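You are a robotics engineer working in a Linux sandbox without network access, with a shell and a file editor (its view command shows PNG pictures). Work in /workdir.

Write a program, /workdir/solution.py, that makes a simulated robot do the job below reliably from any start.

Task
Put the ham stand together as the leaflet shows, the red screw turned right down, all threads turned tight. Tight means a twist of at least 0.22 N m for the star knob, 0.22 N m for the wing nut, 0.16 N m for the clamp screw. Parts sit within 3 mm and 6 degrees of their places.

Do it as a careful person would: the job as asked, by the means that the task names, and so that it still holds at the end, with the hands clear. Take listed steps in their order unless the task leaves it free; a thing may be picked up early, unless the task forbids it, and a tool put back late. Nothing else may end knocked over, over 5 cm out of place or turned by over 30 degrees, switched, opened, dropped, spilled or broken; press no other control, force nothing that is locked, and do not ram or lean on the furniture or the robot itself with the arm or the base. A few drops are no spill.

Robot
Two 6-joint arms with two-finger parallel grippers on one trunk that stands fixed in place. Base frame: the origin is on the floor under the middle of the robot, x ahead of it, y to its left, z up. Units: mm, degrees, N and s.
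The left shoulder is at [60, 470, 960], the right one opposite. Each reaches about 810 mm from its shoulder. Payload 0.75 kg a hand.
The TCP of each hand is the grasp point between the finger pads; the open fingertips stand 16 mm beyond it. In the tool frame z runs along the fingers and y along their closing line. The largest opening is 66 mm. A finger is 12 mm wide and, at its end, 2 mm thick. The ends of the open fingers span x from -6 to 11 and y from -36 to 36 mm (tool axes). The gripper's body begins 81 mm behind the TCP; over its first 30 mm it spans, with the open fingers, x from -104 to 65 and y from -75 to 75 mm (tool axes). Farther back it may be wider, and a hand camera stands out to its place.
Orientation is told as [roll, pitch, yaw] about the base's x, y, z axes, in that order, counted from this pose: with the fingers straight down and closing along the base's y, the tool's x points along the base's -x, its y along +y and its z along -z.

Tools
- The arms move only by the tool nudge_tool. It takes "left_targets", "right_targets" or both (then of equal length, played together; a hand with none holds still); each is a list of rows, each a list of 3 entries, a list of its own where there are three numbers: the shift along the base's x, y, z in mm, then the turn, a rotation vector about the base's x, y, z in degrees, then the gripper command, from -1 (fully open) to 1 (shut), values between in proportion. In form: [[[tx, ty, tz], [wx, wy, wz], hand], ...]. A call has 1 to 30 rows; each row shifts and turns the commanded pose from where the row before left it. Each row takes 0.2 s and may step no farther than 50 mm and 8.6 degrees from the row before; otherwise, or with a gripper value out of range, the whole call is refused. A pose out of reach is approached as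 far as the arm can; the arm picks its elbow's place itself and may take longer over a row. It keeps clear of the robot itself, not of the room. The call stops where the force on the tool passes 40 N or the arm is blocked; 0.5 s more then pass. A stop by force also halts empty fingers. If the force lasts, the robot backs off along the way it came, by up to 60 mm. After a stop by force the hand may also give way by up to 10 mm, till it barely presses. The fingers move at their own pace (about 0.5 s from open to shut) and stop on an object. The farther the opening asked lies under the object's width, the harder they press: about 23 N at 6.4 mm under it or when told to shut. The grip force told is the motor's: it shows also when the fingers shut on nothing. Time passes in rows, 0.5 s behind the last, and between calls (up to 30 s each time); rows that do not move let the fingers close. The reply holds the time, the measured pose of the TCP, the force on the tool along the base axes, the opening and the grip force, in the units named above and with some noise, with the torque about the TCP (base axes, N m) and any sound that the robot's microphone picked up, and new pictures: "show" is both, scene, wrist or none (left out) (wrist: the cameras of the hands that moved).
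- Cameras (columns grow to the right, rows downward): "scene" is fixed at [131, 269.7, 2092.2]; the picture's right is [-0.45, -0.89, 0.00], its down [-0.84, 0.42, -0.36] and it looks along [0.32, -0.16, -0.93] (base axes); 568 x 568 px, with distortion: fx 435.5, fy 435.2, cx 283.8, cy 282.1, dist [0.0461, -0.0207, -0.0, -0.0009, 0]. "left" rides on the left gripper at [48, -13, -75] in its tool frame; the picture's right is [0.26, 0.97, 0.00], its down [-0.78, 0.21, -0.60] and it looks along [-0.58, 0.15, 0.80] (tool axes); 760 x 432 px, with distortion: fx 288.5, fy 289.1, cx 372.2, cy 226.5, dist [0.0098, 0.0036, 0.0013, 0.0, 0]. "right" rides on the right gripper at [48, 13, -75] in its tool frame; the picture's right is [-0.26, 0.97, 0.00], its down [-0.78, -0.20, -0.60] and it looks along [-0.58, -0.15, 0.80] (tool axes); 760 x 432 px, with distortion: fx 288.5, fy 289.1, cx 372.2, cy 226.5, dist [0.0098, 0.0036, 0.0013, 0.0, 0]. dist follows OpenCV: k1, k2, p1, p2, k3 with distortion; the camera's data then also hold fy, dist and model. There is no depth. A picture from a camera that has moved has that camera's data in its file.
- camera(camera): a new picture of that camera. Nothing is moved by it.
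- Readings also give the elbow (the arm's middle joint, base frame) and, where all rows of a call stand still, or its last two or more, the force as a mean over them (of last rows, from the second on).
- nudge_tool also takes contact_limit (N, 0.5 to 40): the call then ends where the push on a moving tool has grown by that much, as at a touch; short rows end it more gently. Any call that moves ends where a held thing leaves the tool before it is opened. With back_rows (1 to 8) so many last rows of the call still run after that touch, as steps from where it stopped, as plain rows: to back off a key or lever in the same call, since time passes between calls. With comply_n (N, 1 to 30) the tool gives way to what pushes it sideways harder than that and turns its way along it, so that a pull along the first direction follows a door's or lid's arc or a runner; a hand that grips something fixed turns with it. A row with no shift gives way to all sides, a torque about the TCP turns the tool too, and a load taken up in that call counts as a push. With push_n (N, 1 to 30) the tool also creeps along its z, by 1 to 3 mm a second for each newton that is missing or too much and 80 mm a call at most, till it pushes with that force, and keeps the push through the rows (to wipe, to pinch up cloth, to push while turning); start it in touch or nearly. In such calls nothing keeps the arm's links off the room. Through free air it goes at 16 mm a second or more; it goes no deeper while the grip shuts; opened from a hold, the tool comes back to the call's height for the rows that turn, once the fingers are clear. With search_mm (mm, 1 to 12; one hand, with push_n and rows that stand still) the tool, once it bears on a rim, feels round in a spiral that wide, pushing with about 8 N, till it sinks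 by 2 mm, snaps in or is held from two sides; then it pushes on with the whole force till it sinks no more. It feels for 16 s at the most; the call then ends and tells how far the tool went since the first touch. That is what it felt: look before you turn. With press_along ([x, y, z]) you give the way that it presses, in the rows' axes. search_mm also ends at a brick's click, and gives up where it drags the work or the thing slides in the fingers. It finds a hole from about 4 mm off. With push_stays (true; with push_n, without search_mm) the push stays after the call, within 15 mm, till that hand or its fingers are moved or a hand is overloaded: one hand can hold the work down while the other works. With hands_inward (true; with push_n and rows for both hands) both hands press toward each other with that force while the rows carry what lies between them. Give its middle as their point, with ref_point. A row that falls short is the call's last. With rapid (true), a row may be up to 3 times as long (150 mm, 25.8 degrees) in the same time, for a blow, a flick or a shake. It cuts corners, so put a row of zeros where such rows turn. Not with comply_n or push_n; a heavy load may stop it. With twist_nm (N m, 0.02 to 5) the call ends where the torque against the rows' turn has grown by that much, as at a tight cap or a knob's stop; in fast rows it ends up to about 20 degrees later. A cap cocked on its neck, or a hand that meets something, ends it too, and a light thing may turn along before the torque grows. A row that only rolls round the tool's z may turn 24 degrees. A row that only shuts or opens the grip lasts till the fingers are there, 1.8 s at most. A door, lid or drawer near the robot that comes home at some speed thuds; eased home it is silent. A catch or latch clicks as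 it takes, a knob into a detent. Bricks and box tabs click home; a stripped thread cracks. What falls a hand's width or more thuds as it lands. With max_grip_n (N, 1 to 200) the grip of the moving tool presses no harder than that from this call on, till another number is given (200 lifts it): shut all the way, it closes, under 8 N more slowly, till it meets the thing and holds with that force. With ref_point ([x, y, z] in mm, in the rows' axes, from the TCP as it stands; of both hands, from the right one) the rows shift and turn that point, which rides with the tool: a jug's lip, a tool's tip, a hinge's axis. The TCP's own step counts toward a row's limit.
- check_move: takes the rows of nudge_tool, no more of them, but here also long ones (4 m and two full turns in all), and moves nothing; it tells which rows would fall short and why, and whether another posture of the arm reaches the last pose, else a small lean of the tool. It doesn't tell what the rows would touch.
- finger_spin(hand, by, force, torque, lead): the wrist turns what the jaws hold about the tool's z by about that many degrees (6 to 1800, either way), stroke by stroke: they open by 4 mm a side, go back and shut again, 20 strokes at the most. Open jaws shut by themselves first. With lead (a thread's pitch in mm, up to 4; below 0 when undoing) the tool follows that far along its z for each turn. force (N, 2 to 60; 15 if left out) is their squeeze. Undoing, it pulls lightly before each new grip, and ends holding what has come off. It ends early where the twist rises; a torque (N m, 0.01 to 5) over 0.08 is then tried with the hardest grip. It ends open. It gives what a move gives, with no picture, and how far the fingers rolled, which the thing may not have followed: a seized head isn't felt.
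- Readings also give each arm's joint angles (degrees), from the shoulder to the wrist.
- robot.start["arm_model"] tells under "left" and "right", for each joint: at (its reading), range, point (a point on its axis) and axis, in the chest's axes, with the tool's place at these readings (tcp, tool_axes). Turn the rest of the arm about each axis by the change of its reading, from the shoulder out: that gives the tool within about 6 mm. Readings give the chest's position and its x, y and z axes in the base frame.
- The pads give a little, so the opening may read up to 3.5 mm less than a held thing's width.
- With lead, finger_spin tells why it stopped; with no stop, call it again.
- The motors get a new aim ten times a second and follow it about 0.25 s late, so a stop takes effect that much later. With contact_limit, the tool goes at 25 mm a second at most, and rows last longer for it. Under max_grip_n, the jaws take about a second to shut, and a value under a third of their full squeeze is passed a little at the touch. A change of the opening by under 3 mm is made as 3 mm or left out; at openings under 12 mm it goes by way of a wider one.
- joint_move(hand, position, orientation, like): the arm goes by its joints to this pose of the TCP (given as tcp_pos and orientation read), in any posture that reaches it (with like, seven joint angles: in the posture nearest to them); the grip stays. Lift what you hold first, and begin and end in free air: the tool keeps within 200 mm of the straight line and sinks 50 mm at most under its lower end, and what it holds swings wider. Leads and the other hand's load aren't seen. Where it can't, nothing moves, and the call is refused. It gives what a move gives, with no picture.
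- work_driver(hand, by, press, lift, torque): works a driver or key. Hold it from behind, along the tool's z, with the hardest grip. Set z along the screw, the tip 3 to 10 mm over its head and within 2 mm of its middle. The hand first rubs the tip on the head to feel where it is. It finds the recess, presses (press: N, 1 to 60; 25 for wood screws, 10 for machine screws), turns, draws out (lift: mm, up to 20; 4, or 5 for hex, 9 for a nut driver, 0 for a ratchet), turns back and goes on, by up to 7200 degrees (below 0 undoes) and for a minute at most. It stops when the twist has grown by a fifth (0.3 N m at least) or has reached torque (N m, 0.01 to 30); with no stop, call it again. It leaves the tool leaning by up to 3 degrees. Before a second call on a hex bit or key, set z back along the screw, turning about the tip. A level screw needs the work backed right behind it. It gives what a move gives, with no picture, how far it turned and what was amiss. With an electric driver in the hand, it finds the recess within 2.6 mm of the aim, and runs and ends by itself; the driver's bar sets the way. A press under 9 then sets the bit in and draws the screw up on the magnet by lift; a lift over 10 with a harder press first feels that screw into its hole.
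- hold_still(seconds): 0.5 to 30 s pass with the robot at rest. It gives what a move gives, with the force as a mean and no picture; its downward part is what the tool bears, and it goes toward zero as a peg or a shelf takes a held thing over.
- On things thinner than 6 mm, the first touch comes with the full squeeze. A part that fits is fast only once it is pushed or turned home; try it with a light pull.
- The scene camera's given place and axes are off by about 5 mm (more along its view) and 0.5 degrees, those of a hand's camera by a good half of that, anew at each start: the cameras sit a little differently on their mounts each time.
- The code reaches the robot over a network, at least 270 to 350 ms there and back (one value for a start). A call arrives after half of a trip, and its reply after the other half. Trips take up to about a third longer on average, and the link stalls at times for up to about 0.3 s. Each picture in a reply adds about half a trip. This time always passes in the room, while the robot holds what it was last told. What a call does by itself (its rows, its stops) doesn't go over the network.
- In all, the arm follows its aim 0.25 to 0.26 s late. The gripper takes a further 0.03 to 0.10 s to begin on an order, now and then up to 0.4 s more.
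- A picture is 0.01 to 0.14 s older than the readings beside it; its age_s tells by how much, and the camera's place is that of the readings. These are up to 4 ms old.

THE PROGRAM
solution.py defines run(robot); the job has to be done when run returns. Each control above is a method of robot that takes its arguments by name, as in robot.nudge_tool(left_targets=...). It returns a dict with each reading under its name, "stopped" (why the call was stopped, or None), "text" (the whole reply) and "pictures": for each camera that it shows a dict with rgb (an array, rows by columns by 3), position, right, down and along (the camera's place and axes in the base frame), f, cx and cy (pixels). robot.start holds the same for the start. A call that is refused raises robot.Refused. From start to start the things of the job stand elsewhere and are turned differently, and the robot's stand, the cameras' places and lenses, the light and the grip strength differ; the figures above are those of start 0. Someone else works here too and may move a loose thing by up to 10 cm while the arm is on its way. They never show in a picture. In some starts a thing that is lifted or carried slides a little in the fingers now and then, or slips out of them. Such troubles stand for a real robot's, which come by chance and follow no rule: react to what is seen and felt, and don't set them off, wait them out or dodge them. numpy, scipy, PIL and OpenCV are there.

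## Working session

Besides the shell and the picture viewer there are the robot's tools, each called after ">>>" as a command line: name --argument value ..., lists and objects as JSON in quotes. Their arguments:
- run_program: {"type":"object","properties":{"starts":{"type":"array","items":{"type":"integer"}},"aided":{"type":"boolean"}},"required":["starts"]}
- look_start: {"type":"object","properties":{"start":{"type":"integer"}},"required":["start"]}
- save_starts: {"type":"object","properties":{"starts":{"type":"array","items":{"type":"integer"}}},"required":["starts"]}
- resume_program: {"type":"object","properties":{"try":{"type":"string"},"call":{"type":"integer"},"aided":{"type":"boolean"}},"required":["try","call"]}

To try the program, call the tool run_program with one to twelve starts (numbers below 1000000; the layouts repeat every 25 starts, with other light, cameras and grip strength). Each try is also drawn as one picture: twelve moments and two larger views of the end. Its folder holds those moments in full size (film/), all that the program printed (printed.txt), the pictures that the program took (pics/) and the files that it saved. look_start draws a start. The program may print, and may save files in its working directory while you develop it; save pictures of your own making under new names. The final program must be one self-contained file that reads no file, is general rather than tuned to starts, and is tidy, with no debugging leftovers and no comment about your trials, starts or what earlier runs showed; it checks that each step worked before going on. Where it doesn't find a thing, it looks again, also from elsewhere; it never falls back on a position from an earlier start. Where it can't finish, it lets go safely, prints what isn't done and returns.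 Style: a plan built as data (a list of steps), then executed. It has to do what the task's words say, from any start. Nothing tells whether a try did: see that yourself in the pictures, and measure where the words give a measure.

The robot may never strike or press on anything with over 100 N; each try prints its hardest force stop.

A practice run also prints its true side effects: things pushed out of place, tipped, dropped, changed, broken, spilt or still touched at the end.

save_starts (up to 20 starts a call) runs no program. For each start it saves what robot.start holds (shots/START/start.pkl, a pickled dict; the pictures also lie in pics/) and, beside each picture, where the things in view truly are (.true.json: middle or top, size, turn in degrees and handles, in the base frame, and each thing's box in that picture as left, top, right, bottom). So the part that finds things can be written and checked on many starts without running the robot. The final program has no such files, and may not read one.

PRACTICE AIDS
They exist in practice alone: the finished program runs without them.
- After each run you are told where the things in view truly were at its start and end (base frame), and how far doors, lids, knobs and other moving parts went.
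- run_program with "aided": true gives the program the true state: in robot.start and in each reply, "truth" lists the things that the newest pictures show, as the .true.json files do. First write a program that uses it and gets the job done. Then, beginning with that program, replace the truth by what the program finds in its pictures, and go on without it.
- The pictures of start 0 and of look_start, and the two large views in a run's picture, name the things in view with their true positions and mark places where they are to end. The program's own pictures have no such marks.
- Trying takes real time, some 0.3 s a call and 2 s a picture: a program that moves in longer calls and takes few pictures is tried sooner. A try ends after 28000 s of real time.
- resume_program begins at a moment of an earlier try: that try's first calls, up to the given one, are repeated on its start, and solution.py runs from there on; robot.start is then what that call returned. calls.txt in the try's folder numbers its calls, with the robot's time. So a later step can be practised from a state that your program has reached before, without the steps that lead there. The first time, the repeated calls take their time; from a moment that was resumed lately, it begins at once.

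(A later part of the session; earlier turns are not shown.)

```bash
cd /workdir; cat src/70_bench.py src/90_plan.py src/95_run.py src/55_fit.py
```

```text
# ---------------------------------------------------------------------------------------------
# What is known of the workplace, and the looks that find it out.
# ---------------------------------------------------------------------------------------------
KIT = {'foot': 1, 'nut': 2, 'cradle': 1, 'dish': 1, 'pin': 2, 'ring': 2, 'column': 2, 'yoke': 1, 'sleeve': 2, 'bar': 1,
       'knob': 2, 'screw': 1}
STAND = {'board': BOARD, 'post': POSTS}
UNSURVEYED = ([box((-130, 232), (200, 600), (0, 100)), box((-130, 232), (-660, -50), (0, 85)),
               plate([(125, 0), (390, 0), (300, 270)], 290) - 160 * EY]
              + [lathe([(14, 0), (14, ROD_TOP + 10)], (x, ROD_Y)) for x in (-ROD_X, ROD_X)])
# The left arm's survey: the spot looked at, the bearing from the arm's own and the tilt; the right one's is mirrored.
SURVEY = [(120, 560, 0, 10), (-40, 520, 35, -10), (-20, 380, -30, -10), (130, 400, 20, 20), (110, 250, -35, 25),
          (-30, 250, 25, 0), (40, 150, 10, 25), (0, 60, -15, 20), (30, -20, 15, 40), (-20, 130, -40, 30),
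          (60, 330, -60, 15), (60, 450, 55, 25)]
GOOD_FIT, SURE_FIT = 0.5, 0.75
USUAL_SIDE = {kind: -400 if kind in ('foot', 'nut', 'cradle', 'dish', 'pin', 'screw') else 400 for kind in KIT}


@dataclass(eq=False)
class Part:
    kind: str
    pose: np.ndarray
    seated: bool = False

    @property
    def shape(self):
        return PARTS[self.kind]

    @property
    def centre(self):
        return apply(self.pose, self.shape.middle)


def board_centre(views, around, reach):
    """Where the views together show most of a board's top."""
    grid = np.moveaxis(np.mgrid[-reach - 80:reach + 80:3, -reach - 210:reach + 210:3, DECK:DECK + 1][..., 0], 0, -1) + around
    evidence = sum(view.shows(grid) * (view.chance('board', view.project(grid)) - 0.4) for view in views)
    score = cv2.blur(evidence, (133, 50), borderType=cv2.BORDER_CONSTANT)
    if score.max() < 0.15:
        raise Trouble('the board is not in sight')
    return grid[np.unravel_index(score.argmax(), score.shape)] - DECK * EZ


def settled(kind, placement):
    """A part's pose without the slight tilt that a fit gives to what in truth lies flat."""
    shape, up = PARTS[kind], placement[2, :3]
    lies = [EZ, -EZ] + ([EY, -EY] if shape.symmetry else [unit(up * (1, 1, 0) + 1e-9)])
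    nearest = min(lies, key=lambda lie: angle(lie, up))
    if np.radians(angle(nearest, up)) * shape.radius > 0.9:
        return placement
    return about(apply(placement, shape.middle), swing(placement[:3, :3] @ nearest, EZ)) @ placement


class Bench:
    def __init__(self, robot):
        self.arms = [Arm(robot, side) for side in SHOULDERS]
        self.parts, self.board, self.scenery, self.busy = [], np.eye(4), UNSURVEYED, None
        self.shunned, self.looked_after, self.last_seen = [], [], {}

    def room(self, without=None):
        parts = [apply(part.pose, piece) for part in self.parts if part is not without for piece in part.shape.pieces]
        return Room(self.scenery + [apply(self.board, piece) for piece in POSTS.pieces] + parts, self.shunned)

    def blockers(self, near, without=None):
        """What may hide something at this point."""
        return ([(part.shape, part.pose) for part in self.parts if part is not without and norm(part.centre - near) < 220]
                + [(FURNITURE, np.eye(4))] + [(shape, self.board) for shape in STAND.values() if without is not None])

    def go(self, arm, goal, room, load=np.zeros((0, 3)), opening=None):
        """Takes an arm to a posture, the other one having made way."""
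        if self.busy not in (None, arm):
            self.park()
        self.busy, points = arm, np.vstack([finger_skin(arm.opening), finger_skin(opening or arm.opening), load])
        stops = route(arm, room.whole, goal, points)
        arm.width = opening or arm.width
        arm.travel(stops)

    def park(self):
        if self.busy:
            self.go(self.busy, self.busy.parked, self.room())
            self.busy = None

    def find_board(self):
        """Lifts both hands well over the counter and looks for the board from there."""
        views = []
        for arm in self.arms:
            arm.travel([np.clip(arm.solve(shifted(arm.tool, 50 * EZ)), JOINT_LOW, JOINT_HIGH), arm.parked])
        for arm in self.arms:
            for bearing in (10, 35, 60):
                arm.travel([backward(pose([290, 0, 235], aim(0, 15))) - arm.hand * bearing * np.eye(6)[0]])
                views.append(arm.look())
            arm.travel([arm.parked])
        centre = board_centre(views, np.array([480, 80, COUNTER]), 300)
        for arm in self.arms:
            rebase(arm, [], pose(-centre))

    def sweep(self, arm, lower=0):
        """Views of all that lies on an arm's side of the counter."""
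        room, views = self.room(), []
        for x, y, bearing, tilt in SURVEY:
            target = np.array([x, arm.hand * y, 0.0])
            for more in range(0, 60, 5):
                rotation = aim(heading(target - arm.base[:3, 3]) + arm.hand * bearing, tilt + more)
                sight = rotation @ arm.mount[:3, :3] @ unit(np.array([0, -0.42, 1]))
                eye = target + sight / sight[2] * ((275 if y > 330 else 330) - lower - 1.5 * more)
                joints = arm.solve(pose(eye - rotation @ arm.mount[:3, 3], rotation))
                if leeway(joints) > 0 and room.whole.room_for(arm, joints[None], finger_skin(WIDEST))[0] > 13:
                    with suppress(NoWay):
                        self.go(arm, joints, room, opening=WIDEST)
                        views.append(arm.look())
                    break
        return views

    def survey(self):
        """Calibrates both arms on the board and finds the leaflet and the parts."""
        self.find_board()
        views = []
        for arm in self.arms:
            own = self.sweep(arm)
            level(arm, own, calibrate(arm, own))
            fit = refine(STAND, pose(board_centre(own, np.zeros(3), 60)), own, (9, 9, 0.3, 0.03, 0.03, 2), (10, 6, 3, 2, 1.2, 1.2))
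            if fit.share < 0.4:
                raise Trouble('the board is not where it seemed to be')
            rebase(arm, own, inverse(fit.pose))
            views += own
        self.scenery = [apply(find_leaflet(views), LEAFLET_STAND)]
        self.spot(KIT, views)
        for kind in filter(self.missing, KIT):
            self.search(kind)

    def missing(self, kind):
        return KIT[kind] - sum(part.kind == kind for part in self.parts)

    def spot(self, kinds, views):
        """Adds the missing parts of these kinds that the views show, and looks more closely where they leave doubt."""
        found = hulls(views)
        for closely, kind in itertools.product((False, True), sorted(kinds, key=lambda kind: -PARTS[kind].radius)):
            shape, (points, votes) = PARTS[kind], found[kind]
            for _ in range(4):
                known = [part for part in self.parts if part.kind == kind]
                for part in known:
                    votes = votes * (shape.distance(apply(inverse(part.pose), points)) > 9)
                if not self.missing(kind) or votes.sum() < 2:
                    break
                centre = likeliest(shape, points, votes)
                close = self.looks_at(centre, (170, 220), 3) if closely else []
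                fit = identify(kind, centre, views + close, self.blockers(centre, kind))
                part = Part(kind, settled(kind, fit.pose))
                if fit.score > (0.45 if closely else 0.53) and all(norm(part.centre - other.centre) > 8 for other in known):
                    self.parts.append(part)
                else:
                    votes = votes * (norm(points - centre, axis=1) > 1.3 * shape.radius)

    def look_at(self, arm, target, distances, unlike, room, load=np.zeros((0, 3))):
        """A view of a point, from well aside of some other places; None if the arm has no such outlook."""
        joints, cameras, space = lookouts(arm, room.whole, target, distances, np.vstack([finger_skin(arm.opening), load]))
        sights = target - cameras[:, :3, 3]
        apart = np.min([angle(sights, target - eye) for eye in unlike] + [np.full(len(joints), 50)], axis=0)
        costs = norm((joints - arm.joints) * (1, 1, 1, 0.5, 0.5, 0.5), axis=1) / 8 - apart + norm(sights, axis=1) / 6 - space
        for k in np.argsort(costs)[:3]:
            with suppress(NoWay):
                self.go(arm, joints[k], room, load)
                return arm.look()

    def looks_at(self, target, distances, count, arm=None, unlike=()):
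        arm = arm or min(self.arms, key=lambda arm: norm(arm.base[:3, 3] - target))
        room, views = self.room(), []
        for _ in range(count):
            view = self.look_at(arm, target, distances, [*unlike, *(view.pose[:3, 3] for view in views)], room)
            views += [view] if view else []
        return views

    def locate(self, part, views):
        """Fits a loose part anew about where it is thought to be, whichever way up it lies there."""
        if not views:
            raise NoWay('there is no place to look at the part from')
        kind, blockers = part.kind, self.blockers(part.centre, part)
        guesses = [part.pose] + [part.pose @ about(part.shape.middle, 180 * EX)] * (kind == 'column')
        fits = [refine({kind: part.shape}, guess, views, (5, 5, 3, 8, 8, 12), (6, 3, 2, 1.2, 1.2), blockers, grounded=True)
                for guess in guesses]
        fit = judge(kind, fits, views, blockers)[0]
        if fit.score < SURE_FIT:
            other = identify(kind, apply(fit.pose, part.shape.bulk), views, blockers)
            fit = other if other.score > fit.score + 0.03 else fit
        if fit.score < GOOD_FIT or presence(kind, fit.pose, views[-1], blockers) < 0.4:
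            raise Lost('the part is not where it was')
        part.pose = settled(kind, nearest_twin(kind, fit.pose, part.pose))

    def forget(self, part):
        self.parts.remove(part)
        self.last_seen[part.kind] = part.centre

    def catch_up(self, part, views):
        """Looks after the loose neighbours of a part that the views miss in their places."""
        for other in self.parts:
            if other not in (part, *self.looked_after) and not other.seated and norm(other.centre - part.centre) < 200:
                shares = [presence(other.kind, other.pose, view, self.blockers(other.centre, other)) for view in views]
                if min(shares) < 0.1 and not any(0.4 < share < 1 for share in shares):
                    self.looked_after.append(other)
                    try:
                        self.locate(other, self.looks_at(other.centre, (150, 210), 2))
                    except Lost:
                        self.forget(other)
                        self.search(other.kind)
                    raise Trouble(f'a {other.kind} beside it seems to have been moved')

    def search(self, kind):
        """Looks for missing parts of a kind: first round where one was last seen, then all over the counter."""
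        near = self.last_seen.pop(kind, None)
        side = USUAL_SIDE[kind] if near is None else near[1]
        if near is not None:
            self.spot([kind], self.looks_at(near * (1, 1, 0) + 15 * EZ, (260, 320), 4))
        for lower, arm in itertools.product((50, 90), sorted(self.arms, key=lambda arm: abs(arm.base[1, 3] - side))):
            if self.missing(kind):
                self.spot([kind], self.sweep(arm, lower))


# ---------------------------------------------------------------------------------------------
# The job, in the leaflet's order.
# ---------------------------------------------------------------------------------------------
@dataclass(eq=False)
class Step:
    name: str
    kind: str
    seat: np.ndarray        # the part's pose on the board when it is home
    entry: float            # the height at which its underside meets the post or hole
    free_fall: float = 0    # from how high over its seat it may be left to slide home
    lead_in: float = 0      # for a thread: how far it goes on before it has to be turned
    twist: float = 0        # for a thread: the twist that makes it tight, N m
    host: str = None        # the part that has its hole, if that is not in the board
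    spread: float = 0       # how far to either side of its middle it has to find its way in
    shallow: bool = False   # whether it can seem to be in while an edge still lies on the rim
    part: Part = None       # the part that is taken for it

    @property
    def depth(self):
        return self.entry - self.seat[2, 3]

    def accepts(self, offset):
        """Whether a part with this pose in the seat's frame is home, or on its thread."""
        shape, offset = PARTS[self.kind], nearest_twin(self.kind, offset, np.eye(4))
        *aside, up = apply(offset, shape.middle) - shape.middle
        if self.twist:
            return norm(aside) < 3 and -2.5 < up < self.depth + 0.5 and angle(offset[:3, 2], EZ) < 9
        return norm(aside) < 2.5 and abs(up) < 1.6 and norm(turn_vector(offset)) < (3 if self.shallow else 5)


def pair(name, kind, x, y, z, entry, **more):
    return [Step(f'{side} {name}', kind, pose((sign * x, y, z)), entry, **more) for side, sign in (('far', 1), ('near', -1))]


PLAN = [
    Step('cradle foot on the studs', 'foot', pose((0, STUD_Y, DECK)), STUD_TOP, spread=STUD_X),
    *pair('wing nut', 'nut', STUD_X, STUD_Y, DECK + 8, STUD_TOP, lead_in=3, twist=0.22),
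    Step('cradle in its foot', 'cradle', pose((0, STUD_Y, DECK + 8)), DECK + 28, free_fall=10, host='foot'),
    Step('drip dish in the recess', 'dish', pose((0, RECESS_Y, DECK - 5), turn(90 * EZ)), DECK, spread=40, shallow=True),
    *pair('steady pin', 'pin', PIN_X, PIN_Y, DECK - 17, DECK),
    *pair('foot ring', 'ring', ROD_X, ROD_Y, DECK, ROD_TOP, free_fall=65),
    *pair('column', 'column', ROD_X, ROD_Y, DECK + 10, ROD_TOP, free_fall=50),
    Step('yoke on the columns', 'yoke', pose((0, ROD_Y, DECK + 90)), ROD_TOP, free_fall=35, spread=ROD_X),
    *pair('spacer sleeve', 'sleeve', ROD_X, ROD_Y, DECK + 118, ROD_TOP, free_fall=25),
    Step('clamp bar', 'bar', pose((0, ROD_Y, DECK + 148)), ROD_TOP, free_fall=10, spread=ROD_X),
    *pair('star knob', 'knob', ROD_X, ROD_Y, DECK + 160, ROD_TOP, lead_in=6, twist=0.22),
    Step('red clamp screw', 'screw', pose((0, ROD_Y, DECK + 135.5)), DECK + 160, lead_in=4, twist=0.16, host='bar'),
]
LOOSE_FITS = [step for step in PLAN if step.kind in ('cradle', 'dish', 'pin')]     # looked at once more at the end


def run(robot):
    job, left = Job(robot), PLAN + LOOSE_FITS
    try:
        job.survey()
        while left:
            job.do(left[0])
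            left.pop(0)
    except (Trouble, GiveUp, robot.Refused) as trouble:
        print('Giving up:', trouble)
    with suppress(Trouble, robot.Refused):
        job.stand_down()
    print('Not done: ' + ', '.join(dict.fromkeys(step.name for step in left)) if left else 'The ham stand is put together.')


# ---------------------------------------------------------------------------------------------
# Finding things in pictures and fitting their outlines.
# ---------------------------------------------------------------------------------------------
def outline(shape, placement, view, blockers=()):
    """What a view should show of a shape's silhouette and rims: points, pixels, normals, lengths and which are rims."""
    eye = apply(inverse(placement), view.pose[:3, 3])
    edges, rims = shape.edges, shape.rims
    edges = edges[(edges[:, 6:9] @ eye + edges[:, 9] > 0) != (edges[:, 10:13] @ eye + edges[:, 13] > 0)]
    rims = rims[np.sum(unit(eye - rims[:, :3]) * rims[:, 9:], 1) > 0.35]
    points, stretch = np.vstack([edges[:, :3], rims[:, :3]]), np.vstack([edges[:, 3:6], rims[:, 3:6]])
    is_rim = np.arange(len(points)) >= len(edges)
    out = unit(np.cross(points - eye, stretch))
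    out *= np.sign(np.sum(out * np.vstack([edges[:, 6:9] + edges[:, 10:13], rims[:, 6:9]]), 1))[:, None]
    distance = norm(points - eye, axis=1)
    own = shape.hit(eye, unit(points + out * (distance * ~is_rim / view.focus[0])[:, None] - eye))
    points, ahead, beside = (apply(placement, points + step) for step in (0, stretch, out))
    shown = np.where(is_rim, own > distance - 1, own == np.inf) & view.shows(points)
    for other, place in blockers:
        back = inverse(place)
        origin, rays = apply(back, view.pose[:3, 3]), unit(points - view.pose[:3, 3]) @ back[:3, :3].T
        near = shown & (norm(other.middle - origin) ** 2 - (rays @ (other.middle - origin)) ** 2 < other.radius ** 2)
        if near.any():
            shown[near] = other.hit(origin, rays[near]) > distance[near] - 2
    pixels, ahead, beside = view.project(np.array([points, ahead, beside])[:, shown])
    normals = unit((ahead - pixels)[:, ::-1] * (1, -1))
    normals *= np.sign(np.sum(normals * (beside - pixels), 1))[:, None]
    return points[shown], pixels, normals, norm(ahead - pixels, axis=1), is_rim[shown]


def misfits(model, placement, views, reach, blockers):
    """For each bit of outline: its point, the way out, how far out its border lies (mm), its trust, length and blur."""
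    rows = [np.zeros((0, 10))]
    for view, (label, shape) in itertools.product(views, model.items()):
        others = [(other, placement) for other in model.values() if other is not shape]
        points, pixels, normals, length, is_rim = outline(shape, placement, view, [*blockers, *others])
        if len(points):
            local = view.local(points)
            pixel = local[:, 2] / view.focus[0]
            offset, trust = view.border(label, pixels, normals, is_rim, np.maximum(reach / pixel, 2.5))
            out = np.c_[normals, -np.sum(normals * local[:, :2], 1) / local[:, 2]] @ view.pose[:3, :3].T
            rows.append(np.c_[points, out, offset * pixel, trust, length * pixel, np.hypot(0.2, 0.5 * pixel)])
    return np.vstack(rows)


def sinkings(shape, placement):
    """Rows like those of misfits for the corners of a shape that lie under the ground."""
    corners = apply(placement, shape.corners)
    depth = ground().height(corners[:, None] + box((-3, 3), (-3, 3), (0,))).min(1) - corners[:, 2]
    under = depth > 0.2
    return np.array([np.r_[corner, EZ, min(down, 2), 1, 60 / under.sum(), 0.4]
                     for corner, down in zip(corners[under], depth[under])]).reshape(-1, 10)


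@dataclass
class Fit:
    pose: np.ndarray
    share: float        # how much of the outline lies on a border in the pictures
    length: float       # mm of outline in sight
    overlap: float = 0  # how far the silhouette and the patch with its label are the same

    @property
    def score(self):
        return (self.share + 2 * self.overlap) / 3


def refine(model, placement, views, spread, reaches=(8, 4, 2, 1.2, 1.2), blockers=(), axes=np.eye(3), grounded=False):
    """Moves a model (shapes by label) onto the pictures; spread is how far it may shift and turn along the axes."""
    start, shape = placement, next(iter(model.values()))
    prior = block_diag(axes, axes) @ np.diag(np.asarray(spread, float) ** -2) @ block_diag(axes, axes).T
    for reach in reaches:
        seen, centre = misfits(model, placement, views, reach, blockers), apply(placement, shape.middle)
        rows = np.vstack([seen, sinkings(shape, placement)]) if grounded else seen
        slope = np.c_[rows[:, 3:6], np.radians(np.cross(rows[:, :3] - centre, rows[:, 3:6]))]
        offset, trust, length, blur = rows[:, 6:].T
        gone = np.r_[centre - apply(start, shape.middle), turn_vector(placement[:3, :3] @ start[:3, :3].T)]
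        step = np.zeros(6)
        for tolerance in (1.5, 0.7, 0.4, 0.3):
            scale = np.maximum(tolerance * reach, 1.5 * blur)
            weight = trust * length / 10 / blur ** 2 / (1 + ((offset - slope @ step) / scale) ** 2)
            step = np.linalg.solve(slope.T @ (slope * weight[:, None]) + prior, slope.T @ (weight * offset) - prior @ gone)
        placement = shifted(about(centre, step[3:]) @ placement, step[:3])
    fitting, worth = (row[:len(seen)] for row in (trust / (1 + ((offset - slope @ step) / (2.5 * blur)) ** 4), length / blur))
    return Fit(placement, fitting @ worth / (worth.sum() + 1e-9), length[:len(seen)].sum())


def coverage(kind, placements, view, centre, blockers):
    """For poses of a part about a point: the areas in a view where it is and shows, is and fails to show, and shows besides."""
    shape, eye = PARTS[kind], view.pose[:3, 3]
    across = np.linalg.svd((centre - eye)[None])[2][1:]
    grid = centre + 1.3 * shape.radius * np.moveaxis(np.mgrid[-1:1:36j, -1:1:36j], 0, -1).reshape(-1, 2) @ across
    grid = grid[view.shows(grid) & (norm(grid - centre, axis=1) < 1.3 * shape.radius)]
    if not len(grid):
        return np.zeros((len(placements), 3))

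    def depths(other, place):
        return other.hit(apply(inverse(place), eye), unit(grid - eye) @ place[:3, :3])

    own, *bare = (view.chance(label, view.project(grid)[None])[0] for label in (kind, 'nothing', 'board', 'leaflet'))
    hidden = np.min([depths(*blocker) for blocker in blockers] + [np.full(len(grid), 1e6)], axis=0)
    claimed = np.any([depths(other, place) < np.inf for other, place in blockers if other is shape], axis=0)
    covers = np.array([depths(shape, placement) < hidden + 2 for placement in placements])
    return np.c_[covers @ own, covers @ (0.4 * (1 - own) + 0.6 * sum(bare)), ~covers @ (own * ~claimed)]


def judge(kind, fits, views, blockers, centre=None):
    """Some fits of one part, the best first."""
    centre = apply(fits[0].pose, PARTS[kind].middle) if centre is None else centre
    areas = sum(coverage(kind, [fit.pose for fit in fits], view, centre, blockers) for view in views)
    for fit, area in zip(fits, areas):
        fit.overlap = area[0] / (area.sum() + 5)
    return sorted(fits, key=lambda fit: -fit.score)


def presence(kind, placement, view, blockers):
    """How much of what a view should show of a part has its label; 1 if it should show next to nothing."""
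    there, missing, _ = coverage(kind, [placement], view, apply(placement, PARTS[kind].middle), blockers)[0]
    return there / (there + missing) if there + missing > 12 else 1.0


def hulls(views):
    """For each kind of part the points over the counter that the views see as such, with their votes."""
    grid = np.hstack([np.mgrid[-140:290:5, -720:720:5, 3:90:6].reshape(3, -1),
                      np.mgrid[-80:80:5, -200:200:5, 93:230:6].reshape(3, -1)]).T.astype(np.float32)
    votes, sights = np.zeros((len(grid), len(PARTS)), np.float32), np.zeros(len(grid), np.uint8)
    for view in views:
        local = view.local(grid)
        cells = np.nonzero((local[:, 2] > 20) & (norm(local, axis=1) < 750) & (abs(local[:, 0]) < 1.5 * local[:, 2]))[0]
        pixels = view.pixels(local[cells])
        clear = view.is_clear(pixels)
        cells, (column, row) = cells[clear], (pixels[clear] / 2).astype(int).T
        bare = sum(view.labels[label] / np.float32(255) for label in ('nothing', 'board', 'leaflet'))
        evidence = np.dstack([view.labels[kind] / np.float32(255) - 0.4 * bare - 0.05 for kind in PARTS])
        votes[cells] += evidence[row, column] * np.minimum(350 / local[cells, 2:], 1.5)
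        sights[cells] += 1
    votes[sights < 2] = 0
    return {kind: (grid[own > 0.2], own[own > 0.2]) for kind, own in zip(PARTS, votes.T)}


def best_views(views, point, count):
    """The nearest views that show a point, from as many sides as may be."""
    views, chosen = [view for view in views if view.shows(point + box((-8, 8), (-8, 8), (0,))).sum() > 1], []
    while views and len(chosen) < count:
        def worth(view):
            sight = point - view.pose[:3, 3]
            return min([angle(sight, point - other.pose[:3, 3]) for other in chosen] + [35]) / norm(sight) ** 2
        chosen.append(max(views, key=worth))
        views.remove(chosen[-1])
    return chosen


def identify(kind, centre, views, blockers):
    """The pose of a part whose bulk lies about a point, whichever way up it is."""
    shape, model, loose = PARTS[kind], {kind: PARTS[kind]}, (15, 15, 15, 25, 25, 25)
    views = best_views(views, centre, 6)
    if not views:
        return Fit(pose(centre), 0, 0)
    guesses = [pose(centre - rotation @ shape.bulk, rotation) for rotation in attitudes(kind, LIES[kind], 30)]
    guesses = [shifted(guess, -min(ground().clearance(guess[None], shape.corners)[0], 0) * EZ) for guess in guesses]
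    fits = [refine(model, guess, views[:3], loose, (12, 8, 5, 3), blockers, grounded=True) for guess in guesses]
    fits = [refine(model, fit.pose, views, loose, (5, 3, 2, 1.2, 1.2), blockers, grounded=True)
            for fit in judge(kind, fits, views, blockers, centre)[:5]]
    return judge(kind, fits, views, blockers)[0]


def likeliest(shape, points, votes):
    """The middle of the strongest cluster of votes."""
    centre = max(points[np.argsort(-votes)[:200]], key=lambda point: votes ** 2 @ (norm(points - point, axis=1) < 12))
    for reach in (1.5, 1.2, 1.0):
        near = norm(points - centre, axis=1) < reach * shape.radius
        centre = np.average(points[near], axis=0, weights=votes[near] ** 3 + 1e-9)
    return centre


def find_leaflet(views):
    """The pose of the leaflet's stand behind the board."""
    views = sorted(views, key=lambda view: -view.labels['leaflet'].sum(dtype=int))[:8]
    fits = [refine({'leaflet': LEAFLET}, pose((260, y, 0)), views, (40, 60, 0.1, 0.01, 0.01, 10), (50, 30, 16, 8, 4))
            for y in (-190, -120)]
    return max(fits, key=lambda fit: fit.share).pose
```

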